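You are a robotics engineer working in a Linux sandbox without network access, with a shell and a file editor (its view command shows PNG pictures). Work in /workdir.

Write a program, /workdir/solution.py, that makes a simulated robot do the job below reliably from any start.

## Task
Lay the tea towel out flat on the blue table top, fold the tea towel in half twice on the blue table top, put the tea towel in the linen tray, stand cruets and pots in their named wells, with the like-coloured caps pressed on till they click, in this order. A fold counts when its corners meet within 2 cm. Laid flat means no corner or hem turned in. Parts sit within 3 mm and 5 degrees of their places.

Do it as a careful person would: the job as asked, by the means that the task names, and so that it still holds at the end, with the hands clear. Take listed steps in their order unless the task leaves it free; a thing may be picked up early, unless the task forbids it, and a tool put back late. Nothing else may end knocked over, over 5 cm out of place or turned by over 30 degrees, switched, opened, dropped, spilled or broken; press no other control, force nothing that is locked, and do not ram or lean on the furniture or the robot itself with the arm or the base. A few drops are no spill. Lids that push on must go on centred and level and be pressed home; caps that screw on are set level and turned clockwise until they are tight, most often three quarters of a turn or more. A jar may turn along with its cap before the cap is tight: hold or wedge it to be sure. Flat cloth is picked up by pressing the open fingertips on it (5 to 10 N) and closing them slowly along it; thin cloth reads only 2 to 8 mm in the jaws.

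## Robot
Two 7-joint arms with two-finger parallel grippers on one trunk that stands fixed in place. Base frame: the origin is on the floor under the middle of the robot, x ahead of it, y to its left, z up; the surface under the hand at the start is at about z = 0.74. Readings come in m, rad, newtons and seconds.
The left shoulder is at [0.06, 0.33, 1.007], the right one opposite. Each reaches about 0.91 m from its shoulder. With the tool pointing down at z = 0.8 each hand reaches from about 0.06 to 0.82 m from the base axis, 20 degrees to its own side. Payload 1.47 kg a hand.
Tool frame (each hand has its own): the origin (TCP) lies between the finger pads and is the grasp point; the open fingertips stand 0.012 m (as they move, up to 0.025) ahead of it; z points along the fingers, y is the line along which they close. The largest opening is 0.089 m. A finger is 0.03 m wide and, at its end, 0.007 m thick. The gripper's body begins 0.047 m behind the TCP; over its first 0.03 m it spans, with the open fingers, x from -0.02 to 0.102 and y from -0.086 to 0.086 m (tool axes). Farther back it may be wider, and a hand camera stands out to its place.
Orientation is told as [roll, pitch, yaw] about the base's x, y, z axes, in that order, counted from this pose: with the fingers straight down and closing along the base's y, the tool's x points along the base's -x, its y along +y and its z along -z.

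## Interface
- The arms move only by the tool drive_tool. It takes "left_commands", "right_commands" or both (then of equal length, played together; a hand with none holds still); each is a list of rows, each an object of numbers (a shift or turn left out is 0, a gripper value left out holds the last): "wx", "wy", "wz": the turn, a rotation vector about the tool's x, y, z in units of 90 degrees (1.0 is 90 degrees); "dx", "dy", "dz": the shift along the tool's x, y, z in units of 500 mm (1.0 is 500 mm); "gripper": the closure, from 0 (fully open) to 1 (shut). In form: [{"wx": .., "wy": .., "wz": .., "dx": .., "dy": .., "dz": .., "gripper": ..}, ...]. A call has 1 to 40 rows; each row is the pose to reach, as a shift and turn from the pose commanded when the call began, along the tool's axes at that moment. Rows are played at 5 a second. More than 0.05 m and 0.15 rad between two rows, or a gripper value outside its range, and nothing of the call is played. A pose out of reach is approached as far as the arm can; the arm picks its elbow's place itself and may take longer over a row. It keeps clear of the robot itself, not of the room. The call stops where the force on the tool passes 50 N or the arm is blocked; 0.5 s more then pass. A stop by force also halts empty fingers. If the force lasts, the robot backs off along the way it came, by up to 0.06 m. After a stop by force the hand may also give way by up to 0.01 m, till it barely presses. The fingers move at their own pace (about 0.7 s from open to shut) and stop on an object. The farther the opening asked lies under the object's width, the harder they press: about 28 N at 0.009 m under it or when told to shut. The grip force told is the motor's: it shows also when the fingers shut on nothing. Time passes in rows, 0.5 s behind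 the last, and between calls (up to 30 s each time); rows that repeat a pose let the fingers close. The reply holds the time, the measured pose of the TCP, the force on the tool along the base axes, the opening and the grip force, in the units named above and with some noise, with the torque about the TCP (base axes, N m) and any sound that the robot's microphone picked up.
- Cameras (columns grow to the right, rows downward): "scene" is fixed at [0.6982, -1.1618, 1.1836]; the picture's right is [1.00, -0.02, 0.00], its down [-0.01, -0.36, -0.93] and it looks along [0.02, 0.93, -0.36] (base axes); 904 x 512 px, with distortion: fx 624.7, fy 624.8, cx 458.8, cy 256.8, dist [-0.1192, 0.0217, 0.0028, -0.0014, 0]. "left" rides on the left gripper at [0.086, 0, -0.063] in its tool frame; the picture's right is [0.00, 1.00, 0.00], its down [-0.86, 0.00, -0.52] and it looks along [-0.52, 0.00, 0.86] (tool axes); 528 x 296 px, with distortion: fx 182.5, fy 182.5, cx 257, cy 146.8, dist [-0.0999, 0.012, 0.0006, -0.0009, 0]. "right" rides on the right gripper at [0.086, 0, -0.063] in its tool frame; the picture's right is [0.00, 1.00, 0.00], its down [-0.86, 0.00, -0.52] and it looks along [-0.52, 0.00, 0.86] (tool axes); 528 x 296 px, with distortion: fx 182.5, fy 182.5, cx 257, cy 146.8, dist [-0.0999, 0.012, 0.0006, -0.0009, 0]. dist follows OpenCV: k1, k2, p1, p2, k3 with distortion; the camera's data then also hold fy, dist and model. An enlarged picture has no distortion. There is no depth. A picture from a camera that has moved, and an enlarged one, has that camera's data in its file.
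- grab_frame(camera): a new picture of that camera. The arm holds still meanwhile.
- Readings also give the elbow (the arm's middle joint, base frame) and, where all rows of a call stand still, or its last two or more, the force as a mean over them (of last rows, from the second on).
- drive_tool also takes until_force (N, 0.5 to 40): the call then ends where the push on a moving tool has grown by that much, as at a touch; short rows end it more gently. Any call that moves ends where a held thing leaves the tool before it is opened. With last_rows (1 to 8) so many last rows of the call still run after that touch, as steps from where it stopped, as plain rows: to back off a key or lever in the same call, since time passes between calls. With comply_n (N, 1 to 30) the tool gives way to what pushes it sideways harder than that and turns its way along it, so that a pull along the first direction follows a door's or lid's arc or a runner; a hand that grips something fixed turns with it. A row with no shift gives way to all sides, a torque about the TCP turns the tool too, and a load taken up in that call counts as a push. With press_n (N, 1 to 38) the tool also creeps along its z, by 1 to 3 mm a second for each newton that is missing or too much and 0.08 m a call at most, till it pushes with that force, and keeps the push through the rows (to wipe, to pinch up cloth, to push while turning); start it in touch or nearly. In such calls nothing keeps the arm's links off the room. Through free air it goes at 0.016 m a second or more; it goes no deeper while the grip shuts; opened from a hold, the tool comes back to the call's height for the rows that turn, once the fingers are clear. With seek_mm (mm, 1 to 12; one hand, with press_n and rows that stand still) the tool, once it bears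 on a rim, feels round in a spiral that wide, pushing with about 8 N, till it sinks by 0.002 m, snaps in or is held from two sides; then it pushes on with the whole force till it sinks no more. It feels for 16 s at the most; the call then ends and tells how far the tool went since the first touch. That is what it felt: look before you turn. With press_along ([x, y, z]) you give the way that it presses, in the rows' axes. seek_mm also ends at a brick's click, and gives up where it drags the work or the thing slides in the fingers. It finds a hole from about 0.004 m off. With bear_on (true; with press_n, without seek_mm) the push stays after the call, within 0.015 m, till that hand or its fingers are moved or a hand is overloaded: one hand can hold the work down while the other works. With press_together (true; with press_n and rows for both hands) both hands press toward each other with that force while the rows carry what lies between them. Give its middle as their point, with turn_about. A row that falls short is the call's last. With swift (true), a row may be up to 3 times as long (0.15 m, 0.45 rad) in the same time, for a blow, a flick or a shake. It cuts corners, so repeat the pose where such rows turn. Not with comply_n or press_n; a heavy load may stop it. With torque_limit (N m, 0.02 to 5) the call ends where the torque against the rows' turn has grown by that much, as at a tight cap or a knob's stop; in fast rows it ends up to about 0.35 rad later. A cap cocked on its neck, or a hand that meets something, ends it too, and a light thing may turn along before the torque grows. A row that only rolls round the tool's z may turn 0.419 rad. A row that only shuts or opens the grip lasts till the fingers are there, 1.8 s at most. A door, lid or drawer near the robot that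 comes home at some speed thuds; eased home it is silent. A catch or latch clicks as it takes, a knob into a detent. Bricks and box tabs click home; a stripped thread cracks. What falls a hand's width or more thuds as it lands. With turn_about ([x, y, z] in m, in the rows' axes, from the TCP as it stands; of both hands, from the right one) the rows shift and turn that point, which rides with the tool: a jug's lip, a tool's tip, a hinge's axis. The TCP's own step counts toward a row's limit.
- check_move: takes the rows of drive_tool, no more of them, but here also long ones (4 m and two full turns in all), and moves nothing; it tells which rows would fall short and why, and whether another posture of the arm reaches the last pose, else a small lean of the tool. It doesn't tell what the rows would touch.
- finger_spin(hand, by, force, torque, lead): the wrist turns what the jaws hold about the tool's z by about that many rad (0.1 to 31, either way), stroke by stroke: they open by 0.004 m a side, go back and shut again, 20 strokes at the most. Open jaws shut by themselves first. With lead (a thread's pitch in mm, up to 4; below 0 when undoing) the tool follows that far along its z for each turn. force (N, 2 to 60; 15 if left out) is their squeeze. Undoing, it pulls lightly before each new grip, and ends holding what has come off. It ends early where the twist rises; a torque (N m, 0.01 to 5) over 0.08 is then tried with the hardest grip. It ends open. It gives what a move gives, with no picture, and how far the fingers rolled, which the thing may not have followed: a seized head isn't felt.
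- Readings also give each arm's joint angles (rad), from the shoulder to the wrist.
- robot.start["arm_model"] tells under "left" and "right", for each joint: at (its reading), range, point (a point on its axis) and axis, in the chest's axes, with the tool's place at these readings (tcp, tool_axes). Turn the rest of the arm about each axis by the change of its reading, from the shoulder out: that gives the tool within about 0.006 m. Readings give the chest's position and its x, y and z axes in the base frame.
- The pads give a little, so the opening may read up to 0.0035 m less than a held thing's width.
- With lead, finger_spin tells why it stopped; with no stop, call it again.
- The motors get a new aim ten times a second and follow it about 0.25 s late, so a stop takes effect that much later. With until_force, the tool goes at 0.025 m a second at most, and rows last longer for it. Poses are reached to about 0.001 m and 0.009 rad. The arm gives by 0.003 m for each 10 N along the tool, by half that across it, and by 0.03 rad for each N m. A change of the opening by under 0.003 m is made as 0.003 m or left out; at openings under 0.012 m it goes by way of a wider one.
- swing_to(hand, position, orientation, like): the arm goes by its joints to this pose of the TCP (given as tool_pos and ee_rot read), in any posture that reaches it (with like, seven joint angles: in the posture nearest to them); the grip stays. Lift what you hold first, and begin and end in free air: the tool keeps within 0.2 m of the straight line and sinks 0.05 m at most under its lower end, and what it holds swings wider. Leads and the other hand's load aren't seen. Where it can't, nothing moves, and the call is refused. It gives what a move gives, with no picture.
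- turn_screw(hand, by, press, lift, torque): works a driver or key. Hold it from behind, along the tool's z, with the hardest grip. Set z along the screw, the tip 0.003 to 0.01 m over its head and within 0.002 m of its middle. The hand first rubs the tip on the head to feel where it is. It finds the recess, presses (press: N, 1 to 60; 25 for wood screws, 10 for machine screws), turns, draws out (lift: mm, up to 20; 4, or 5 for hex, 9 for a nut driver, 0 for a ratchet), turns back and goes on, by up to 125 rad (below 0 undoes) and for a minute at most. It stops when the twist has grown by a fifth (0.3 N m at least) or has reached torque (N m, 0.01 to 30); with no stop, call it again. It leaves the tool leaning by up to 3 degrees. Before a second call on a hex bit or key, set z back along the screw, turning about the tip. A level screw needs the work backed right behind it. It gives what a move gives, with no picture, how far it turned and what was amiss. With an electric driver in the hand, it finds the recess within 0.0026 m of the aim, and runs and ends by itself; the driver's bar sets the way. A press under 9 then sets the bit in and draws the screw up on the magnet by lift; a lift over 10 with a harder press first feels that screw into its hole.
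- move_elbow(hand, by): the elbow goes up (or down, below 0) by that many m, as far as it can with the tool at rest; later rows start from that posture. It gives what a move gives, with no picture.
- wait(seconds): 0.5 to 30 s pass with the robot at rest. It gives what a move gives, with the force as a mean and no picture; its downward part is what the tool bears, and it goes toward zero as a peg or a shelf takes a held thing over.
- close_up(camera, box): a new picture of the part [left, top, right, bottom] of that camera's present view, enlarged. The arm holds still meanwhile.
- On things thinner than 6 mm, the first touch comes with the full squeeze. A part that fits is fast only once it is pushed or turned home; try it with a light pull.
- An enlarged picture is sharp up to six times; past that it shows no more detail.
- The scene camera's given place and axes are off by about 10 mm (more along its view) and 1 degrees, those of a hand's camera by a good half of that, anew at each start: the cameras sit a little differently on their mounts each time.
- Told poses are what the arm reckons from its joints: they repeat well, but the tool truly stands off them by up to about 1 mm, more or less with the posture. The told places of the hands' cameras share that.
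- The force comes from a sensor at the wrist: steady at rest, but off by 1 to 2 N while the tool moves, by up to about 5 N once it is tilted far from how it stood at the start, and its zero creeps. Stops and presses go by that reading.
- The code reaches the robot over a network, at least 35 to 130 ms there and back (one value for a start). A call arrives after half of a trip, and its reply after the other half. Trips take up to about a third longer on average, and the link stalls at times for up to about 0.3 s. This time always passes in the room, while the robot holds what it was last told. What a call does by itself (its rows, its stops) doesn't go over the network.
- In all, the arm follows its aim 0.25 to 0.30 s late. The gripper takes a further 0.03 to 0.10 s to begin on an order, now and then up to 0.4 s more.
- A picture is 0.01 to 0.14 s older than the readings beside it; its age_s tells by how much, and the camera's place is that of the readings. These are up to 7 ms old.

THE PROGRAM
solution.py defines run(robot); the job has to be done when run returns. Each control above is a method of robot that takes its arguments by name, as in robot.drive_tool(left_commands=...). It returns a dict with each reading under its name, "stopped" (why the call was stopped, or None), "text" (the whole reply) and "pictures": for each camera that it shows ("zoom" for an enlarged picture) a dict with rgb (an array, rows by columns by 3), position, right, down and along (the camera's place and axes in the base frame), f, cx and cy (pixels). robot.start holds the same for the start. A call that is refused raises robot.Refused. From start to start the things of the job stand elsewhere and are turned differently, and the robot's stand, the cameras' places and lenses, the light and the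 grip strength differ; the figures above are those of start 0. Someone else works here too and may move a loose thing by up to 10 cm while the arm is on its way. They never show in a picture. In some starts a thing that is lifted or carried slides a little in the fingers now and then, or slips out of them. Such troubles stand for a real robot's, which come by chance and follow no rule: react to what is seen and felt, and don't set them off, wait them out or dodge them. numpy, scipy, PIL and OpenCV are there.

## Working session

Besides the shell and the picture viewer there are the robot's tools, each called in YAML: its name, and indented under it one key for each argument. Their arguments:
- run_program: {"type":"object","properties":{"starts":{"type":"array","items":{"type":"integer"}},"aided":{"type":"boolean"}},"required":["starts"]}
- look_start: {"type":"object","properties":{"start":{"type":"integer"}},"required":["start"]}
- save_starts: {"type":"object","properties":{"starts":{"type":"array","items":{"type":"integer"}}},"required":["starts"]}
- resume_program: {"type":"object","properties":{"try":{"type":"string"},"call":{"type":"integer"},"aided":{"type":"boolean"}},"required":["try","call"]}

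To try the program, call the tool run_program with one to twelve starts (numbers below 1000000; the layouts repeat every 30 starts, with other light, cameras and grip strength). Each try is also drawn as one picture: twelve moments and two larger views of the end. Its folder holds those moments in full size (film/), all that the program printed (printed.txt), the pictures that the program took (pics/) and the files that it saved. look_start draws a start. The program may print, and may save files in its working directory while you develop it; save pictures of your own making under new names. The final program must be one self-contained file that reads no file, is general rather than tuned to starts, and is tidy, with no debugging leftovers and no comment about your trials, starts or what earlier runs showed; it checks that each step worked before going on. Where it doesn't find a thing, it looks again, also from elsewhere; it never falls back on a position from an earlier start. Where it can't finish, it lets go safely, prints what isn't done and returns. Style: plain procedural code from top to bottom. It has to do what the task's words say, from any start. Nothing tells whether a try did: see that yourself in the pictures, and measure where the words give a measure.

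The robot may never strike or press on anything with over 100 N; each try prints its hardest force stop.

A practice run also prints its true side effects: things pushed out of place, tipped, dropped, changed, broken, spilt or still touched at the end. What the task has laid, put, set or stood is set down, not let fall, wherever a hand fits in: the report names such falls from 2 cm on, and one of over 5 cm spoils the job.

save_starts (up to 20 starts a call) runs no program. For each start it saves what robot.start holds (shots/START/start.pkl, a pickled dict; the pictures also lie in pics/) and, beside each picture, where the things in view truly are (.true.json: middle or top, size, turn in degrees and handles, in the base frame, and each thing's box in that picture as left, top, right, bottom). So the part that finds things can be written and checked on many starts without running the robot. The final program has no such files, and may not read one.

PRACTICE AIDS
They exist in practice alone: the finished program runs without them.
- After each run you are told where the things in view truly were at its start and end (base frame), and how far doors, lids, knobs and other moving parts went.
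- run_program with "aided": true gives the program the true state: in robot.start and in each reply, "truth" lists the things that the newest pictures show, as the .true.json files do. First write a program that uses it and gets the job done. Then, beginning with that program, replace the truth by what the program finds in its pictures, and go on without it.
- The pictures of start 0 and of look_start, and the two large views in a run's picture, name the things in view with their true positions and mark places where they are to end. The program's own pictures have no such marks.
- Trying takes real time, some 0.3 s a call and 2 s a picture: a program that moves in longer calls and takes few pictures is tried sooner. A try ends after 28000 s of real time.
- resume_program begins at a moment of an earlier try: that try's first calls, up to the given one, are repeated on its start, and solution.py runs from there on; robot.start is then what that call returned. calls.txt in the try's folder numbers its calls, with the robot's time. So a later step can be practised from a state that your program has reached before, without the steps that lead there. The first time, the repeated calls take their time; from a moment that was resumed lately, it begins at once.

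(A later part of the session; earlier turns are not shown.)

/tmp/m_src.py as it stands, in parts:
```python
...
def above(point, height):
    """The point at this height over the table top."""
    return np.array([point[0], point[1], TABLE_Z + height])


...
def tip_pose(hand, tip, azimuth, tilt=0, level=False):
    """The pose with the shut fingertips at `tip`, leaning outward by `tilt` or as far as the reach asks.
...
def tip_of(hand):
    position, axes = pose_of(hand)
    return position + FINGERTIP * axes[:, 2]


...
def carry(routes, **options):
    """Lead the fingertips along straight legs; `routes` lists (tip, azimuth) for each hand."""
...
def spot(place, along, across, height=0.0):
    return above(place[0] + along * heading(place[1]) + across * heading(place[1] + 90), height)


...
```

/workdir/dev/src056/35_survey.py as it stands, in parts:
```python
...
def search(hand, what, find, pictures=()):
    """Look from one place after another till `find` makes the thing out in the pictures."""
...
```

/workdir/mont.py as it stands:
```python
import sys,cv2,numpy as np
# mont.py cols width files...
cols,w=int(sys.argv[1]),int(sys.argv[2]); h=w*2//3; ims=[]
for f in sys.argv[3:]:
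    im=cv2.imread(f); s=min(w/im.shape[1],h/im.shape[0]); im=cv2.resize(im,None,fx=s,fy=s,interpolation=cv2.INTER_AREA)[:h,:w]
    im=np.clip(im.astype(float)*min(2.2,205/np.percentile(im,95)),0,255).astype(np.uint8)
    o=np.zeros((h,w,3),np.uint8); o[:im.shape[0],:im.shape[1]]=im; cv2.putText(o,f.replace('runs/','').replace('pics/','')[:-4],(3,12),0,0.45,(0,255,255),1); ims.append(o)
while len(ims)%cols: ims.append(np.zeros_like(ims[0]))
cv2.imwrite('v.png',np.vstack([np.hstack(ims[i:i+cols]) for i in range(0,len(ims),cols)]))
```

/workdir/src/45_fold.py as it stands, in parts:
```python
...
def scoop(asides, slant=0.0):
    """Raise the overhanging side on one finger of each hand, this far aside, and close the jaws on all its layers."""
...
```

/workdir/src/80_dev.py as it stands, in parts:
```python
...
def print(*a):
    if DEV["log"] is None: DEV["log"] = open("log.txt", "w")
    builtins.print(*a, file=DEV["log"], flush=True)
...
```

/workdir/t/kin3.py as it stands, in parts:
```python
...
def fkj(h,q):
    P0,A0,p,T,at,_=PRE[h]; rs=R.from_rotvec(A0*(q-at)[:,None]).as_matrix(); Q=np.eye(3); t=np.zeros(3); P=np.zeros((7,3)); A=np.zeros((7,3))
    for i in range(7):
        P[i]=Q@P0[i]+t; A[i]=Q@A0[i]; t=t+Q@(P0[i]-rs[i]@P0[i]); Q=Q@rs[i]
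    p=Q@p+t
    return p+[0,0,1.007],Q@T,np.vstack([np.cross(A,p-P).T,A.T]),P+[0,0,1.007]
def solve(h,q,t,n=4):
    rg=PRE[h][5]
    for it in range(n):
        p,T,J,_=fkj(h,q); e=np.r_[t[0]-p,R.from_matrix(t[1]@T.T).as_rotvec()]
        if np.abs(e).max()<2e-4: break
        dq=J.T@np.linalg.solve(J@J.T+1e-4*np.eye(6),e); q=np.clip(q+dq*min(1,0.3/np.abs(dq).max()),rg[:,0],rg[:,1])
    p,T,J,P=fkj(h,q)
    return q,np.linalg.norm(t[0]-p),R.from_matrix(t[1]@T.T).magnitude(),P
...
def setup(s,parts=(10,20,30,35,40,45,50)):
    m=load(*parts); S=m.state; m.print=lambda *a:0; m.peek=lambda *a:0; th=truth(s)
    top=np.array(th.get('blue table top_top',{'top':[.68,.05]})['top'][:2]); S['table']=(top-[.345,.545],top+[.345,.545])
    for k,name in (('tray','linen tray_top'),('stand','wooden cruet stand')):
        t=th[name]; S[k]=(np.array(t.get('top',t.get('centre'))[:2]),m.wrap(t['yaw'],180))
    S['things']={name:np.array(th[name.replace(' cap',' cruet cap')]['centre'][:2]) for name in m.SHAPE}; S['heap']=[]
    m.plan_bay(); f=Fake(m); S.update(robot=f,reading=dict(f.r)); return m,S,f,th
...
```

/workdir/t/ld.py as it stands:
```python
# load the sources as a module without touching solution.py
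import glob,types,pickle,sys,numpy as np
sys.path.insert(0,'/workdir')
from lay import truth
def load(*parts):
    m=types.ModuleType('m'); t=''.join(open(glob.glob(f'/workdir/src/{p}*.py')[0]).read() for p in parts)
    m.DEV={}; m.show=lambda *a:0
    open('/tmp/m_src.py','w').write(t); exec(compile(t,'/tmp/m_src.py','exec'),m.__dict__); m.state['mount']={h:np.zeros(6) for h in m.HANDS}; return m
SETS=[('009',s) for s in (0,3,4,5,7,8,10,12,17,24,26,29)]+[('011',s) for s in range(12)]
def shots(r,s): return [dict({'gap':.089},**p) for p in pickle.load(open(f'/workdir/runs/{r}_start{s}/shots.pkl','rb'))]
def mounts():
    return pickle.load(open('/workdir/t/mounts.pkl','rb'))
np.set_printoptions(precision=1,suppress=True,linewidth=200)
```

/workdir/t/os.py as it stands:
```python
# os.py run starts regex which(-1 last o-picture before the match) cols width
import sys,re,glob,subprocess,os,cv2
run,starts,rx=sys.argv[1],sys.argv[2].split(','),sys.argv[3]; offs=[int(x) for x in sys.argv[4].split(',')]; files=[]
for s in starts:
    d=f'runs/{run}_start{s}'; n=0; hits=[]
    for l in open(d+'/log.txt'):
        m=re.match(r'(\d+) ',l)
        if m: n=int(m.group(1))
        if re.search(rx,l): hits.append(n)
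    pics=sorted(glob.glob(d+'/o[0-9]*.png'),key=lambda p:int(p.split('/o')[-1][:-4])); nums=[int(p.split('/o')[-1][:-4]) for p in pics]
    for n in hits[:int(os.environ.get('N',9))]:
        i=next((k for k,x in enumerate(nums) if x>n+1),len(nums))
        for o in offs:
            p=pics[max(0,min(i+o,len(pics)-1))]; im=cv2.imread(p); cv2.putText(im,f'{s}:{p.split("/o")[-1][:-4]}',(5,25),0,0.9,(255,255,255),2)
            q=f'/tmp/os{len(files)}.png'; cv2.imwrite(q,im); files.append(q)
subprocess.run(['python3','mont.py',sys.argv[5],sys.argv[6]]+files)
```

View /workdir/v.png

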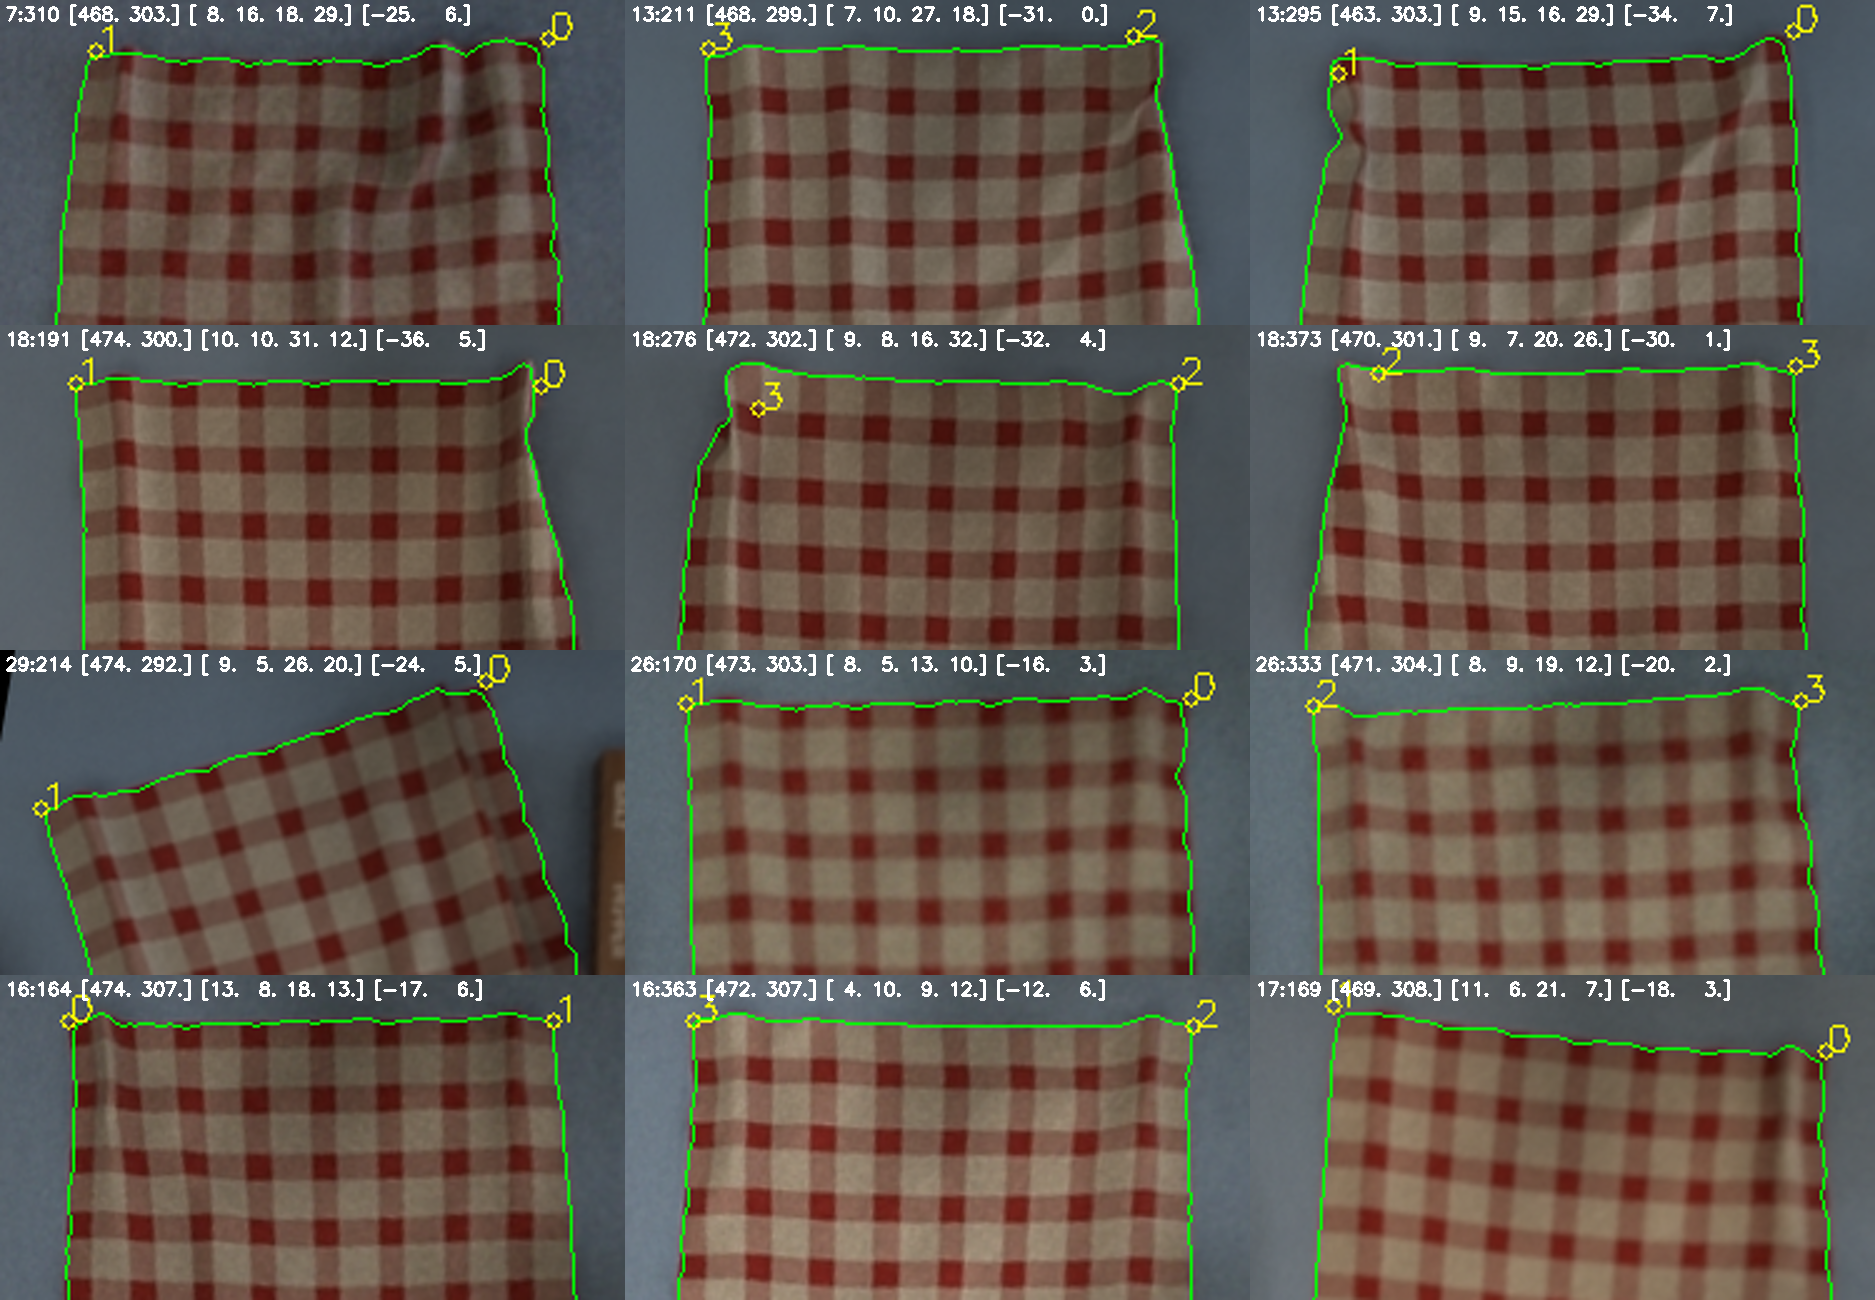

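```bash
cd /workdir && cat > t/lay.py <<'EOF'
# far corners relative to the fingertips during the last lay_out calls: (along, outward, height) in mm
import sys,re,ast,numpy as np
from numpy import array,float32
run=sys.argv[1]
for s in sys.argv[2].split(','):
    L=open(f'runs/{run}_start{s}/log.txt').read().splitlines()
    S=eval([l for l in L if l.startswith('STATE')][-1][6:],dict(np=np,array=array,float32=float32)); c0,yaw=S['bay']; a=np.radians(yaw); R=np.array([[np.cos(a),-np.sin(a)],[np.sin(a),np.cos(a)]])
    for i,l in enumerate(L):
        if not re.match(r'FIT \[4',l): continue
        rows=[x for x in L[max(0,i-25):i] if 'lay_out' in x and ' C[' in x][-int(sys.argv[3]):]
        out={'L':[],'R':[]}
        for x in rows:
            C=np.array(ast.literal_eval(re.search(r' C(\[\[.*?\]\])',x).group(1))); far=C[np.argsort(-C[:,0])[:2]]; far=far[np.argsort(-far[:,1])]
            for k,(h,sd) in enumerate((('L',1),('R',-1))):
                p=np.array(ast.literal_eval(re.search(' '+h+r'(\[.*?\])',x).group(1))); q=(p[:2]-1000*c0)@R
                out[h].append('%d:%d,%d'%(sd*q[1],sd*far[k][1],far[k][2]))
        print(s,l[4:44].replace(' ',''),'L',' '.join(out['L']),' R',' '.join(out['R']))
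EOF
python3 t/lay.py 057 7,12,13,14,15,16,17,18,19,20,26,29 6; grep lay_out runs/057_start18/log.txt | head -9 | cut -c1-230
```

```text
7 [468.303.][8.16.18.29.][-25.6. L 116:121,502 110:120,338 113:116,24 101:104,12 113:116,12 116:128,1  R 118:121,513 111:120,345 113:122,40 101:108,26 114:123,26 116:133,1
12 [471.311.][9.6.15.6.][-14.5. L 122:128,516 110:120,-62 117:114,28 103:101,11 117:116,10 118:138,1  R 112:126,514 111:125,355 111:122,29 96:106,9 111:123,6 111:159,2
12 [469.310.][10.8.16.6.][-13.6. L 120:113,510 110:116,346 117:122,36 103:108,15 118:125,16 118:146,5  R 113:115,502 110:112,343 111:114,21 96:105,3 111:120,3 111:157,1
13 [468.299.][7.10.27.18.][-31.0. L 114:119,508 109:117,343 114:121,27 98:106,11 113:122,10 114:151,1  R 116:111,510 110:107,344 113:109,27 100:90,12 113:111,10 113:105,1
13 [463.303.][9.15.16.29.][-34.7. L 116:150,96 110:105,345 111:105,26 98:101,5 113:117,5 113:126,1  R 116:113,514 110:108,348 112:120,39 99:101,18 114:115,15 114:145,2
14 [471.304.][5.12.8.17.][-14.2. L 114:114,509 110:112,351 112:112,29 97:96,10 112:112,9 112:143,2  R 116:108,509 111:108,343 114:113,25 98:101,7 113:117,6 113:151,1
14 [471.304.][6.10.11.17.][-17.3. L 115:119,506 110:117,345 112:118,27 96:106,6 112:121,7 112:149,1  R 115:117,509 111:118,345 113:120,29 98:107,11 112:122,11 112:145,1
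15 [469.311.][9.6.17.5.][-12.3. L 120:109,511 111:108,344 116:112,31 101:100,10 115:115,9 117:146,1  R 112:120,507 111:119,347 113:120,25 95:100,5 112:119,3 111:161,1
15 [467.311.][12.9.13.5.][-11.4. L 119:119,510 111:120,347 116:118,31 100:102,13 116:119,11 117:143,2  R 113:117,505 110:115,344 114:118,24 96:105,5 110:117,3 111:162,1
16 [474.307.][13.8.18.13.][-17.6. L 116:119,508 110:118,345 114:119,27 99:104,8 114:118,7 113:144,1  R 115:120,505 110:116,344 114:120,24 96:106,7 112:122,6 112:146,2
16 [472.307.][4.10.9.12.][-12.6. L 118:119,503 111:118,343 112:118,26 99:106,7 114:122,6 115:149,3  R 114:124,511 110:122,347 112:120,26 97:106,8 112:122,7 112:151,1
17 [469.308.][11.6.21.7.][-18.3. L 119:110,511 110:109,343 113:109,29 100:96,13 114:109,12 116:141,1  R 114:116,507 111:117,345 112:118,27 96:103,9 113:121,9 113:153,1
18 [474.300.][10.10.31.12.][-36.5. L 117:109,507 110:109,344 113:112,24 99:99,4 114:115,3 114:152,1  R 113:124,506 110:121,347 112:122,23 96:105,1 110:120,1 110:127,3
18 [472.302.][9.8.16.32.][-32.4. L 118:109,499 113:111,337 113:107,15 99:85,1 114:99,1 114:102,1  R 113:122,511 110:118,349 108:113,23 95:101,3 110:116,2 110:149,1
18 [470.301.][9.7.20.26.][-30.1. L 116:111,508 112:113,342 112:110,24 99:96,8 114:105,4 114:101,1  R 114:123,505 110:120,347 110:120,20 95:105,3 110:121,2 110:149,2
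19 [477.307.][4.6.16.5.][-15.4. L 117:115,507 111:116,344 111:107,24 99:97,4 113:112,4 114:151,1  R 113:119,503 111:117,344 111:117,21 95:100,1 110:118,1 109:149,1
19 [477.308.][7.8.16.8.][-14.4. L 117:120,508 111:121,347 112:115,25 99:101,5 114:117,5 113:152,1  R 113:119,506 111:118,346 107:114,22 95:103,4 109:117,2 110:146,1
20 [475.309.][6.5.14.7.][-12.4. L 116:117,506 110:115,344 112:117,22 97:100,3 112:116,2 112:150,1  R 113:118,506 111:117,345 110:116,21 96:102,2 111:119,1 111:149,1
26 [473.303.][8.5.13.10.][-16.3. L 116:108,507 111:94,-62 111:111,21 98:100,3 112:113,1 111:152,1  R 112:118,504 111:117,345 109:114,21 95:102,1 110:120,1 111:151,1
26 [471.304.][8.9.19.12.][-20.2. L 117:122,510 111:121,351 111:120,28 98:106,8 113:122,6 114:146,1  R 112:116,505 111:114,343 112:114,20 96:101,1 111:109,1 111:147,1
29 [474.292.][9.5.26.20.][-24.5. L 111:100,508 103:100,343 106:99,27 91:88,4 107:103,3 107:142,1  R 104:116,494 102:113,330 101:126,24 86:111,6 101:131,11 101:136,1
181 trail<lay_out t291/795 L[406,-22,1284] F[1,-1,0] g2.3/23 R[412,-236,1284] F[0,0,0] g2.3/23 C[[119,-116,506],[120,101,507],[75,125,92],[65,-178,111]] o0.14
182 pull_taut<lay_out t292/801 L[405,-13,1284] F[0,-2,0] g2.3/22 R[411,-243,1284] F[0,1,0] g2.3/23 STOP stopped in row 1 (left hand): the force on the tool changed by as much as was asked; the c C[[119,-124,506],[119,109,507],[72,
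183 trail<lay_out t294/813 L[226,-20,1125] F[0,0,0] g2.3/23 R[227,-240,1124] F[0,0,0] g2.3/23 C[[-66,-121,347],[-66,109,344],[-76,126,-62],[-126,-170,-50]] o0.12
184 trail<lay_out t300/837 L[731,-17,799] F[1,0,0] g2.3/23 R[737,-242,801] F[0,0,0] g2.3/23 C[[444,-122,23],[447,112,24],[-26,142,1],[-20,-173,4]] o0.94
185 trail<lay_out t301/846 L[738,-31,777] F[0,-1,0] g2.3/23 R[746,-226,780] F[0,0,0] g2.3/23 C[[454,-105,1],[455,99,4],[-17,145,1],[-12,-172,4]] o0.90
186 trail<lay_out t303/854 L[743,-16,777] F[0,0,0] g2.3/23 R[750,-240,777] F[-1,0,1] g2.3/23 C[[457,-120,1],[460,115,3],[-15,145,1],[-11,-172,4]] o0.93
187 open_ahead<lay_out t305/861 L[768,-16,776] F[1,-1,0] g50.0/0 R[775,-240,778] F[0,0,0] g50.0/0 C[[454,-127,3],[456,152,1],[-15,145,1],[-11,-172,4]] o0.96
266 trail<lay_out t469/1555 L[406,-23,1283] F[0,-1,0] g2.3/23 R[412,-234,1285] F[0,0,-1] g2.3/12 C[[-11,142,104],[42,-137,99],[119,-114,510],[113,98,499]] o0.14
267 pull_taut<lay_out t470/1561 L[406,-12,1284] F[0,-2,1] g2.3/23 R[412,-243,1286] F[-1,1,0] g2.3/23 STOP stopped in row 2 (right hand): the force on the tool changed by as much as was asked; the  C[[60,147,97],[57,-149,100],[119,
```

```bash
cd /workdir && cat zs.py | head -30; grep -nE "put_in_tray|scoop<put|TRAY|confirm_in" runs/057_start26/log.txt | head -24 | cut -c1-260; grep -nE "put_in_tray|scoop<put|TRAY|confirm_in" runs/057_start20/log.txt | head -24 | cut -c1-260
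```

```text
# zs.py run starts regex offset cols width : the close-ups taken right after log lines that match
import sys,re,glob,subprocess,os
run,starts,rx=sys.argv[1],sys.argv[2].split(','),sys.argv[3]; offs=[int(x) for x in sys.argv[4].split(',')]; files=[]
for s in starts:
    d=f'runs/{run}_start{s}'; n=0; hits=[]
    for l in open(d+'/log.txt'):
        m=re.match(r'(\d+) ',l)
        if m: n=int(m.group(1))
        if re.search(rx,l): hits.append(n)
    pics=sorted(glob.glob(d+'/pics/*_zoom.png')); nums=[int(l.split()[0]) for l in open(d+'/calls.txt') if 'close_up' in l]
    for n in hits[:int(os.environ.get('N',1))] if 'LAST' not in os.environ else hits[-1:]:
        i=next((k for k,x in enumerate(nums) if x>n),len(nums))
        files+=[pics[min(i+o,len(pics)-1)] for o in offs]
subprocess.run(['python3','mont.py',sys.argv[5],sys.argv[6]]+files)
235:236 scoop<put_in_tray t481/1591 L[290,0,744] F[0,0,0] g88.5/0 C[[108,-57,2],[101,-52,7],[108,-54,5],[107,-59,5]] o0.26
236:237 scoop<put_in_tray t487/1619 L[282,0,782] F[0,0,0] g12.2/20 C[[108,-57,2],[101,-52,7],[108,-54,5],[107,-59,5]] o0.24
239:240 put_in_tray<put_towel_away t490/1642 L[348,2,970] F[0,0,0] g12.2/20 C[[-18,36,41],[24,7,55],[23,47,1],[13,54,1]] o0.10
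240:241 swing<put_in_tray t492/1655 L[348,2,970] F[0,0,0] g11.8/20 C[[-6,107,42],[-6,-4,62],[23,37,1],[12,53,3]] o0.13
241:242 put_in_tray<put_towel_away t495/1666 L[490,134,969] F[0,-1,0] g11.8/19 C[[131,239,41],[110,178,56],[96,108,1],[85,127,1]] o0.14
242:TRAY (array([0.536, 0.308]), np.float64(-15.0)) (array([0.54, 0.3 ]), np.float64(-15.333333333333334))
243:244 put_in_tray<put_towel_away t498/1681 L[522,256,881] F[0,-1,0] g11.8/19 C[[135,244,1],[122,228,13],[104,112,1],[92,129,1]] o0.21
244:246 put_in_tray<put_towel_away t500/1692 L[540,318,819] F[0,-1,0] g11.8/20 C[[135,268,57],[112,277,19],[116,129,1],[106,148,1]] o0.24
245:248 put_in_tray<put_towel_away t501/1701 L[548,352,787] F[0,0,0] g11.8/19 C[[168,266,18],[121,295,6],[138,134,1],[123,152,2]] o0.27
246:250 open_ahead<put_in_tray t503/1711 L[554,372,787] F[0,0,0] g29.6/0 E[210,362,1262] J[-16,21,11,123,-7,37,-15] C[[167,265,18],[113,303,6],[138,134,1],[123,152,2]] o0.28
248:252 fly<confirm_in_tray t507/1717 L[475,228,1053] F[0,0,0] g88.9/0 C[[167,265,18],[113,303,6],[138,134,1],[123,152,2]] o0.28
423:399 scoop<put_in_tray t864/2814 L[291,-5,745] F[0,0,0] g87.8/0 C[[116,-61,3],[103,-57,5],[101,-54,11],[107,-59,1]] o0.25
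424:400 scoop<put_in_tray t870/2839 L[281,-4,782] F[0,0,0] g13.3/21 C[[114,-61,3],[101,-57,5],[99,-53,11],[105,-59,1]] o0.24
427:403 put_in_tray<put_towel_away t873/2860 L[348,-4,969] F[0,0,0] g13.3/22 C[[-29,22,44],[21,-10,60],[72,-12,65],[-30,16,56]] o0.10
428:404 swing<put_in_tray t875/2873 L[348,-4,969] F[0,-1,-1] g12.2/19 C[[15,98,24],[-11,89,51],[-10,49,53],[2,103,47]] o0.09
429:405 put_in_tray<put_towel_away t877/2886 L[490,134,970] F[0,-1,0] g11.8/18 C[[140,199,3],[163,209,2],[141,203,51],[144,251,46]] o0.10
430:TRAY (array([0.536, 0.308]), np.float64(-15.0)) (array([0.523, 0.306]), np.float64(-15.0))
431:407 put_in_tray<put_towel_away t880/2901 L[522,256,882] F[0,-1,0] g11.8/19 C[[141,197,1],[151,194,3],[120,226,11],[147,261,3]] o0.20
432:409 put_in_tray<put_towel_away t882/2910 L[539,317,819] F[0,-1,0] g11.8/19 C[[179,162,2],[192,173,3],[112,258,62],[132,246,36]] o0.24
433:411 put_in_tray<put_towel_away t884/2919 L[548,352,788] F[0,-1,0] g11.8/19 C[[202,177,1],[193,210,8],[116,297,19],[133,276,7]] o0.27
434:413 open_ahead<put_in_tray t886/2930 L[554,373,787] F[0,-1,0] g29.6/0 E[211,361,1262] J[-15,21,10,122,-6,37,-16] C[[202,177,1],[193,210,8],[116,300,18],[132,277,7]] o0.27
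436:415 fly<confirm_in_tray t889/2936 L[474,228,1053] F[0,0,0] g88.5/0 C[[202,177,1],[193,210,8],[116,300,17],[132,277,7]] o0.27
268:271 scoop<put_in_tray t541/1738 L[248,-17,745] F[0,1,0] g88.4/0 C[[-91,-40,-1],[-89,-39,9],[-91,-44,8],[-92,-42,1]] o0.26
269:272 scoop<put_in_tray t547/1763 L[232,-15,781] F[0,1,0] g4.4/25 C[[-84,-37,25],[-72,-36,36],[-75,-42,34],[-84,-39,28]] o0.25
272:275 put_in_tray<put_towel_away t551/1792 L[340,-22,1056] F[0,0,-1] g4.4/25 C[[13,-41,303],[37,-42,308],[38,-47,306],[14,-42,305]] o0.05
273:276 swing<put_in_tray t553/1807 L[340,-21,1055] F[0,1,-1] g4.4/25 C[[-17,27,303],[-21,-3,307],[-23,-2,306],[-18,26,305]] o0.05
274:277 put_in_tray<put_towel_away t557/1831 L[339,418,1056] F[0,0,-1] g4.4/24 E[-83,396,1259] J[17,-41,-24,134,-16,85,-106] C[[58,487,305],[33,501,308],[35,502,307],[60,491,306]] o0.06
275:TRAY (array([0.545, 0.337]), np.float64(-15.666666666666668)) (array([0.539, 0.333]), np.float64(-13.666666666666666))
276:279 put_in_tray<put_towel_away t561/1858 L[520,366,943] F[0,0,0] g4.4/25 C[[233,439,192],[218,449,196],[223,450,196],[234,444,193]] o0.19
277:281 put_in_tray<put_towel_away t563/1878 L[605,343,822] F[0,1,0] g4.4/25 C[[319,415,70],[300,426,75],[312,426,74],[320,420,72]] o0.23
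278:283 put_in_tray<put_towel_away t565/1894 L[639,333,787] F[0,0,0] g4.4/25 C[[352,406,36],[342,414,41],[344,416,41],[353,411,37]] o0.25
279:285 open_ahead<put_in_tray t567/1902 L[660,328,787] F[0,0,0] g30.4/0 C[[366,403,6],[361,410,14],[365,412,13],[367,410,7]] o0.27
281:287 fly<confirm_in_tray t573/1909 L[483,258,1054] F[-1,1,0] g88.9/0 E[1,377,1295] J[28,-24,-15,131,-12,56,19] C[[366,403,6],[361,410,14],[365,412,13],[367,410,7]] o0.27
```

```bash
cd /workdir && python3 zs.py 057 26,17,20 '^TRAY' -1,0,1,2,3 5 400
```

```text
(no output)
```

View /workdir/v.png

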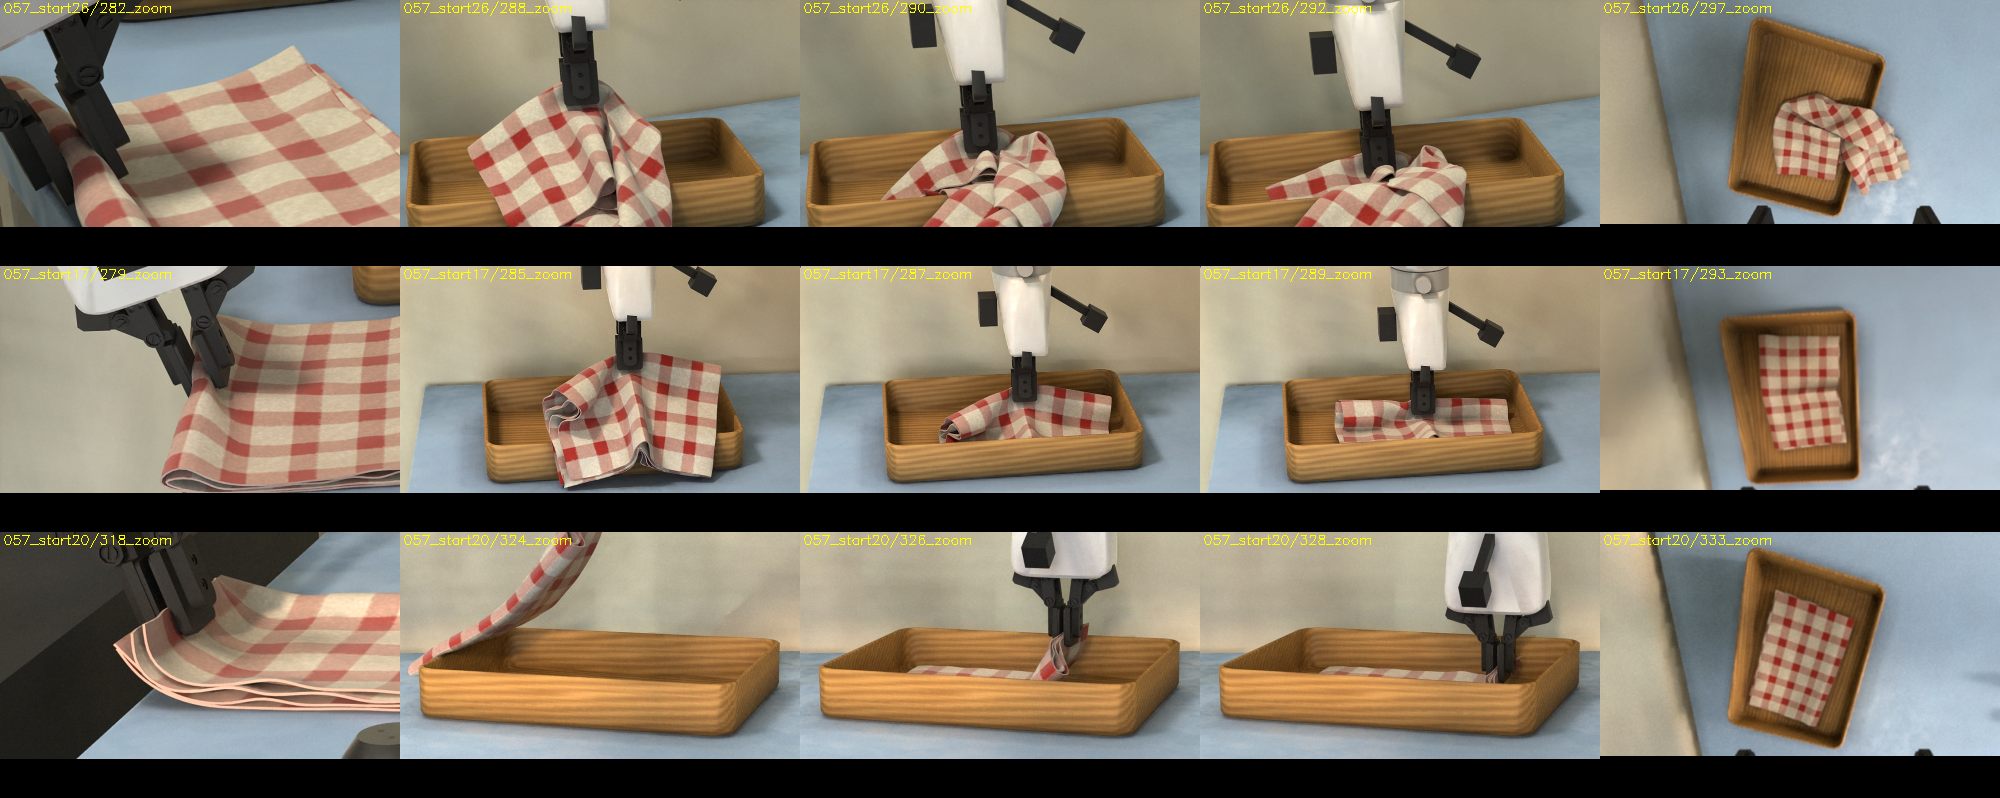

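```bash
cd /workdir && grep -hE "put_in_tray|Going" runs/057_start14/log.txt runs/057_start19/log.txt | head -16 | cut -c1-200; grep -hE "swing<put_in_tray|refused" runs/056_start*/log.txt | cut -c1-150
cat > t/swing.py <<'EOF'
import sys; sys.path.insert(0,'/workdir/t')
from kin3 import *
def path(h,q0,q1):
    P=np.array([fkj(h,q0+s*(q1-q0))[0] for s in np.linspace(0,1,25)]); E=np.array([fkj(h,q0+s*(q1-q0))[3][3] for s in np.linspace(0,1,25)])
    a,b=P[0],P[-1]; d=b-a; t=np.clip((P-a)@d/(d@d+1e-9),0,1); dev=np.linalg.norm(P-a-t[:,None]*d,axis=1).max()
    return round(dev*1000), round(1000*(min(a[2],b[2])-P[:,2].min())), round(1000*E[:,1].max())
if __name__=='__main__':
  for s in map(int,sys.argv[1:]):
    m,S,f,th=setup(s); S['wells']=None; front=S['table'][0][0]-.005
    y={12:-.07,29:-.1}.get(s,-.02); m.scoop({'left':y}); grip=np.array([front,y]),0; L=.22
    m.carry({"left": [(m.spot(grip, share * L / 2, 0, share * (L + 0.07)), 90) for share in (0.4, 1)]}, step=0.03)
    q0=f.q['left'].copy(); tray=S['tray']; out=[]
    for name,pose,like in (('inplace',m.tip_pose('left',m.tip_of('left'),0),m.REST_POSTURE),
                      ('old',m.tip_pose('left',m.spot(tray,-.22,0,L+.07),tray[1]-90),[0,-.5,0,2.2,0,1.3,-1.5]),
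                      ('mid0',m.tip_pose('left',m.above((.4,.2),L+.07),0),m.REST_POSTURE),
                      ('in90',m.tip_pose('left',m.tip_of('left'),90),[-.7,-.3,0,1.9,0,1.3,1.5]),
                      ):
        q1=solve('left',np.array(like,float),pose,80)[0]; out.append('%s%s'%(name,path('left',q0,q1)))
    print(s,round(front,2),np.degrees(q0).round().astype(int).tolist(),(fkj('left',q0)[3][3]*1000).round(),*out)
EOF
python3 t/swing.py 20 26 19 12 14 16 17 13 7 29 18
```

```text
220 scoop<put_in_tray t463/1438 L[341,-12,745] F[-1,0,0] g87.6/0 C[[-50,-110,-2],[-45,-105,1],[-44,-101,4],[-47,-110,-3]] o0.26
221 scoop<put_in_tray t469/1466 L[332,-12,782] F[-1,0,0] g4.8/6 C[[-31,-109,34],[-28,-103,33],[-11,-96,40],[-33,-109,28]] o0.25
224 put_in_tray<put_towel_away t473/1495 L[436,-18,1050] F[0,0,1] g4.8/5 C[[73,-116,303],[76,-110,301],[91,-105,301],[65,-115,297]] o0.05
Going on without a swing: swing_to was refused (it found no way there; nothing moved).
225 put_in_tray<put_towel_away t478/1532 L[438,395,1049] F[0,0,0] g4.8/6 E[99,592,1143] J[-91,68,125,117,-53,108,-12] STOP stopped in row 21 (left hand): the arm was blocked (forearm on something outs
386 scoop<put_in_tray t851/2777 L[342,-14,745] F[-1,0,0] g87.6/0 C[[-40,-115,6],[-50,-99,-2],[-43,-115,-2],[-42,-94,12]] o0.26
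387 scoop<put_in_tray t857/2799 L[333,-15,782] F[0,1,0] g4.4/28 C[[-29,-115,33],[-31,-97,40],[-35,-112,29],[-17,-94,39]] o0.24
390 put_in_tray<put_towel_away t861/2825 L[438,-19,1050] F[0,0,0] g4.4/27 C[[79,-119,302],[75,-101,309],[66,-117,299],[88,-99,303]] o0.05
Going on without a swing: swing_to was refused (it found no way there; nothing moved).
391 put_in_tray<put_towel_away t866/2859 L[438,396,1048] F[-1,0,0] g4.4/28 E[96,590,1148] J[-92,67,125,117,-52,107,-13] STOP stopped in row 21 (left hand): the arm was blocked (forearm on something ou
248 scoop<put_in_tray t485/1521 L[298,-66,745] F[1,0,0] g88.0/0 C[[100,-49,1],[88,-48,7],[108,-49,2],[99,-51,3]] o0.26
249 scoop<put_in_tray t490/1557 L[284,-64,782] F[0,0,0] g5.8/5 C[[95,-48,1],[85,-47,7],[104,-47,2],[95,-49,3]] o0.24
252 put_in_tray<put_towel_away t494/1576 L[350,-65,975] F[0,-1,0] g5.8/4 C[[8,1,51],[40,-2,58],[24,-5,45],[9,5,47]] o0.09
Going on without a swing: swing_to was refused (it found no way there; nothing moved).
253 put_in_tray<put_towel_away t498/1605 L[463,76,977] F[0,-1,0] g5.1/4 C[[99,235,50],[96,204,56],[98,220,42],[103,234,45]] o0.08
255 put_in_tray<put_towel_away t501/1633 L[513,197,886] F[0,-1,0] g5.1/4 C[[87,279,12],[104,235,46],[86,256,16],[96,264,9]] o0.15
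231 swing<put_in_tray t448/1901 L[376,392,1053] F[0,0,0] g3.6/4 C[[-18,303,61],[-8,319,61],[-1,315,60],[-34,323,64]] o0.05
250 swing<put_in_tray t508/1883 L[440,483,1056] F[0,0,0] g2.9/28 C[[92,388,62],[89,384,63],[67,388,65],[96,386,61]] o0.05
222 swing<put_in_tray t420/1550 L[454,250,1055] F[0,0,0] g2.7/22 C[[105,243,65],[126,255,62],[125,253,64],[113,245,65]] o0.05
393 swing<put_in_tray t802/2882 L[324,362,1054] F[0,0,0] g3.0/21 E[-100,376,1254] J[12,-44,-13,138,-9,85,-101] C[[-12,353,66],[0,361,65],[13,359,66],[
Beginning the towel again: swing_to was refused (it found no way there; nothing moved).
20 0.23 [-6, -10, 52, 109, 8, 78, 134] [  42.  287. 1301.] inplace(2, 0, 299) old(66, 0, 340) mid0(17, 1, 327) in90(9, 0, 287)
26 0.28 [-56, -1, 102, 102, 1, 78, 136] [  93.  287. 1300.] inplace(4, 0, 292) old(69, 40, 341) mid0(37, 32, 327) in90(3, 0, 298)
19 0.28 [-56, -1, 102, 102, 1, 78, 136] [  93.  287. 1300.] inplace(4, 0, 292) old(61, 42, 349) mid0(37, 32, 327) in90(3, 0, 298)
12 0.33 [-91, -22, 125, 83, 18, 84, 125] [ 104.  191. 1267.] inplace(147, 0, 298) old(47, 0, 311) mid0(42, 0, 327) in90(146, 0, 319)
14 0.33 [-84, -13, 120, 93, 12, 80, 124] [  96.  232. 1286.] inplace(72, 0, 297) old(80, 0, 341) mid0(16, 9, 327) in90(70, 0, 322)
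16 0.33 [-84, -13, 120, 93, 12, 80, 124] [  96.  232. 1286.] inplace(72, 0, 297) old(26, 0, 320) mid0(16, 9, 327) in90(70, 0, 322)
17 0.38 [-100, -22, 127, 83, 18, 84, 118] [ 125.  198. 1266.] inplace(154, 0, 305) old(49, 0, 328) mid0(41, 0, 327) in90(151, 0, 327)
13 0.38 [-100, -22, 127, 83, 18, 84, 118] [ 125.  198. 1266.] inplace(154, 0, 305) old(75, 2, 333) mid0(41, 0, 327) in90(151, 0, 327)
7 0.43 [-113, -31, 133, 69, 22, 89, 114] [ 167.  177. 1238.] inplace(260, 0, 315) old(136, 0, 334) mid0(79, 0, 327) in90(258, 0, 333)
29 0.33 [-95, -27, 129, 76, 21, 86, 126] [ 114.  170. 1252.] inplace(201, 0, 299) old(40, 0, 309) mid0(62, 0, 327) in90(202, 0, 316)
18 0.28 [-56, -1, 102, 102, 1, 78, 136] [  93.  287. 1300.] inplace(4, 0, 292) old(63, 55, 346) mid0(37, 32, 327) in90(3, 0, 298)
```

```bash
cd /workdir && for s in 12 14 16 26 17; do echo "== $s"; grep -E "fold_by_middle|^LOOK|^TORQUE" runs/057_start$s/log.txt | grep -A8 -B1 "fly<pinch\|^LOOK" | grep -E "fold_by_middle|LOOK" | sed -E 's/ t[0-9]+\/[0-9]+//; s/ F\[[^]]*\]//g; s/<fold_by_middle//' | cut -c1-190 | head -16; done
```

```text
== 12
LOOK [[466, -160], [489, 138], [16, 174], [-7, -140]] 0.99
205 pinch L[606,-45,768] g43.9/0 R[593,-292,768] g44.4/0 C[[466,-160,1],[489,138,1],[16,174,1],[-7,-140,4]] o0.99
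206 pinch L[606,-46,766] g3.6/5 R[594,-291,767] g2.4/9 C[[449,-168,1],[475,137,1],[39,176,1],[10,-138,4]] o0.92
209 trail L[546,-44,1015] g2.4/28 R[533,-284,1017] g2.4/10 C[[179,-158,30],[181,147,12],[181,173,46],[162,-135,27]] o0.07
210 trail L[277,-48,943] g2.4/28 R[279,-292,944] g2.4/9 C[[-72,-163,-43],[-88,141,-60],[-91,166,-26],[-96,-143,-44]] o0.07
211 trail L[591,-49,777] g2.4/28 R[591,-292,776] g2.4/10 C[[10,-171,3],[-6,145,1],[26,168,1],[6,-146,7]] o0.51
212 open_ahead L[640,-49,778] g59.5/0 R[640,-293,777] g59.5/0 C[[10,-171,3],[-6,145,1],[26,168,1],[6,-146,7]] o0.53
LOOK [[10, -171], [-6, 145], [26, 168], [6, -146]] 0.53
LOOK [[484, 145], [464, -157], [-1, -153], [9, 158]] 0.98
361 pinch L[600,-50,768] g43.9/0 R[598,-298,767] g43.9/0 C[[484,145,4],[464,-157,1],[-1,-153,1],[9,158,1]] o0.98
362 pinch L[600,-52,766] g3.2/4 R[599,-296,767] g2.9/4 C[[469,149,3],[455,-161,1],[18,-153,1],[32,159,1]] o0.92
365 trail L[539,-52,1014] g2.4/28 R[537,-293,1016] g2.4/28 C[[200,148,11],[172,-158,30],[161,-149,29],[195,151,46]] o0.07
366 trail L[278,-50,943] g2.4/28 R[279,-291,944] g2.4/28 C[[-72,151,-60],[-93,-156,-42],[-106,-147,-40],[-75,153,-27]] o0.07
367 trail L[591,-49,778] g2.4/28 R[591,-292,776] g2.4/28 C[[1,156,1],[10,-162,1],[10,-147,5],[30,165,1]] o0.49
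368 open_ahead L[642,-49,779] g60.4/0 R[641,-292,777] g59.5/0 C[[1,156,1],[10,-162,1],[10,-147,5],[29,165,1]] o0.51
LOOK [[1, 156], [10, -162], [10, -147], [29, 165]] 0.51
== 14
LOOK [[-11, -157], [-12, 160], [460, 143], [461, -151]] 0.98
139 pinch L[583,168,768] g43.9/0 R[583,-79,768] g43.6/0 C[[-11,-157,2],[-12,160,4],[460,143,2],[461,-151,1]] o0.98
140 pinch L[585,168,766] g2.9/4 R[586,-79,766] g3.2/4 C[[8,-158,2],[6,159,4],[446,155,3],[446,-154,1]] o0.92
143 trail L[524,166,1017] g2.3/28 R[523,-78,1016] g2.3/28 C[[160,-161,33],[157,150,29],[175,151,29],[172,-153,37]] o0.08
144 trail L[280,162,943] g2.3/28 E[-86,364,1264] J[19,-40,17,154,12,66,117] R[281,-82,942] g2.3/28 C[[-89,-164,-42],[-108,146,-43],[-90,148,-44],[-87,-156,-37]] o0.07
145 trail L[589,160,778] g2.3/28 R[588,-80,778] g2.3/28 C[[14,-163,4],[12,153,7],[14,152,1],[19,-165,1]] o0.48
146 open_ahead L[638,160,778] g59.5/0 R[638,-80,778] g60.1/0 C[[14,-163,4],[11,152,6],[14,152,1],[19,-165,1]] o0.50
LOOK [[14, -163], [11, 152], [14, 152], [19, -165]] 0.5
LOOK [[305, -165], [-9, -128], [-8, -126], [305, -162]] 0.5
LOOK [[268, -152], [-48, -131], [-46, -129], [268, -149]] 0.51
LOOK [[265, -145], [-49, -133], [-47, -131], [266, -142]] 0.5
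LOOK [[265, -145], [261, -141], [256, -139], [266, -142]] 0.26
LOOK [[-10, -110], [-5, -105], [-3, -101], [-7, -110]] 0.26
LOOK [[-50, -110], [-45, -105], [-44, -101], [-47, -110]] 0.26
LOOK [[-6, 178], [-14, -138], [460, -145], [462, 149]] 0.97
315 pinch L[589,178,768] g43.9/0 R[582,-68,768] g43.6/0 C[[-6,178,1],[-14,-138,1],[460,-145,1],[462,149,1]] o0.97
== 16
LOOK [[460, 144], [461, -146], [-11, -171], [-6, 146]] 0.98
167 pinch L[581,65,768] g43.9/0 R[586,-182,768] g43.5/0 C[[460,144,1],[461,-146,2],[-11,-171,1],[-6,146,1]] o0.98
168 pinch L[582,64,766] g2.4/12 R[587,-181,767] g2.7/3 C[[446,155,1],[447,-154,4],[8,-171,1],[15,146,1]] o0.92
171 trail L[521,64,1017] g2.4/12 R[527,-182,1016] g2.4/22 C[[170,152,29],[178,-156,30],[168,-171,28],[164,142,32]] o0.07
172 trail L[280,71,944] g2.4/12 R[279,-171,944] g2.4/22 C[[-70,159,-43],[-69,-149,-40],[-84,-161,-43],[-79,150,-41]] o0.07
173 trail L[588,72,777] g2.4/11 R[587,-172,776] g2.4/22 C[[11,161,1],[14,-155,1],[11,-163,2],[14,152,3]] o0.49
174 open_ahead L[638,72,776] g59.5/0 R[638,-173,775] g59.5/0 C[[11,161,1],[14,-155,1],[11,-163,2],[13,152,3]] o0.51
LOOK [[11, 161], [14, -155], [11, -163], [13, 152]] 0.51
LOOK [[-3, -73], [313, -59], [321, -61], [7, -69]] 0.51
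LOOK [[-41, -71], [276, -67], [284, -70], [-32, -69]] 0.52
LOOK [[271, -71], [272, -70], [280, -73], [271, -72]] 0.27
LOOK [[-4, -17], [-3, -19], [-6, -27], [-4, -17]] 0.26
LOOK [[-41, -17], [-40, -19], [-43, -26], [-42, -17]] 0.26
LOOK [[-10, 174], [-13, -141], [458, -151], [460, 149]] 0.97
366 pinch L[586,81,768] g43.5/0 R[580,-166,768] g43.5/0 C[[-10,174,1],[-13,-141,1],[458,-151,1],[460,149,3]] o0.97
367 pinch L[590,80,766] g2.7/3 R[582,-165,766] g2.7/3 C[[11,177,1],[4,-139,1],[441,-161,1],[450,151,4]] o0.92
== 26
LOOK [[458, -151], [455, 152], [-17, 147], [-13, -169]] 0.98
173 pinch L[527,60,768] g44.1/0 R[535,-187,768] g43.7/0 C[[458,-151,1],[455,152,1],[-17,147,3],[-13,-169,4]] o0.98
174 pinch L[530,58,766] g2.7/3 R[535,-187,766] g2.3/8 C[[445,-159,1],[440,155,1],[2,148,2],[8,-168,4]] o0.91
177 trail L[467,55,1015] g2.3/21 R[474,-188,1016] g2.3/8 C[[164,-161,30],[162,139,27],[163,146,28],[149,-159,27]] o0.07
178 trail L[229,62,944] g2.3/21 E[-58,364,1278] J[28,-33,28,148,16,63,134] R[229,-181,944] g2.3/8 C[[-86,-156,-43],[-69,146,-44],[-68,151,-43],[-95,-155,-45]] o0.07
179 trail L[539,60,776] g2.3/21 R[542,-182,779] g2.3/8 C[[13,-164,2],[12,154,3],[10,154,4],[12,-163,6]] o0.48
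180 open_ahead L[589,60,776] g59.7/0 R[591,-183,779] g60.0/0 C[[13,-164,3],[12,154,3],[10,154,4],[12,-163,6]] o0.50
LOOK [[13, -164], [12, 154], [10, 154], [12, -163]] 0.5
LOOK [[313, -51], [-3, -60], [-3, -63], [312, -53]] 0.49
LOOK [[270, -56], [-47, -59], [-47, -61], [269, -58]] 0.5
LOOK [[271, -57], [264, -52], [272, -54], [270, -58]] 0.26
LOOK [[108, -57], [101, -52], [108, -54], [107, -59]] 0.26
LOOK [[-7, -180], [-13, 138], [457, 146], [461, -147]] 0.96
336 pinch L[531,53,769] g43.7/0 R[542,-194,768] g44.1/0 C[[-7,-180,2],[-13,138,6],[457,146,1],[461,-147,1]] o0.96
337 pinch L[533,52,766] g2.7/3 R[543,-193,766] g2.3/10 C[[15,-181,1],[5,137,6],[443,153,1],[450,-152,1]] o0.91
340 trail L[472,49,1017] g2.3/21 R[482,-195,1017] g2.3/10 C[[159,-176,30],[150,134,30],[159,142,31],[171,-159,32]] o0.07
== 17
LOOK [[464, -155], [490, 140], [16, 168], [-5, -144]] 0.99
172 pinch L[652,55,768] g43.7/0 R[635,-192,769] g43.7/0 C[[464,-155,2],[490,140,1],[16,168,3],[-5,-144,2]] o0.99
173 pinch L[653,55,766] g2.4/28 R[637,-191,766] g2.4/15 C[[452,-163,1],[474,142,1],[35,169,4],[14,-145,2]] o0.92
176 trail L[592,58,1015] g2.4/28 R[576,-184,1017] g2.4/14 C[[178,-148,29],[191,157,26],[190,155,27],[162,-148,29]] o0.06
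177 trail L[329,51,943] g2.4/28 R[329,-191,943] g2.4/14 C[[-66,-152,-45],[-79,153,-46],[-79,149,-44],[-92,-152,-44]] o0.06
178 trail L[633,52,777] g2.4/28 R[634,-190,778] g2.4/15 C[[16,-164,1],[10,154,3],[10,148,9],[16,-165,3]] o0.47
179 open_ahead L[683,52,777] g60.5/0 R[683,-190,778] g60.5/0 C[[16,-164,1],[10,154,3],[10,148,9],[16,-165,3]] o0.50
LOOK [[16, -164], [10, 154], [10, 148], [16, -165]] 0.5
LOOK [[321, -40], [4, -52], [10, -52], [322, -40]] 0.51
LOOK [[285, -49], [-33, -50], [-29, -50], [286, -48]] 0.51
LOOK [[285, -49], [280, -49], [284, -49], [286, -49]] 0.27
LOOK [[124, -48], [118, -48], [123, -48], [125, -48]] 0.27
```

```bash
cd /workdir && python3 t/os.py 057 12,14,16,26,15 '^FIT \[2|^OVERHANG' -1 8 250
```

```text
(no output)
```

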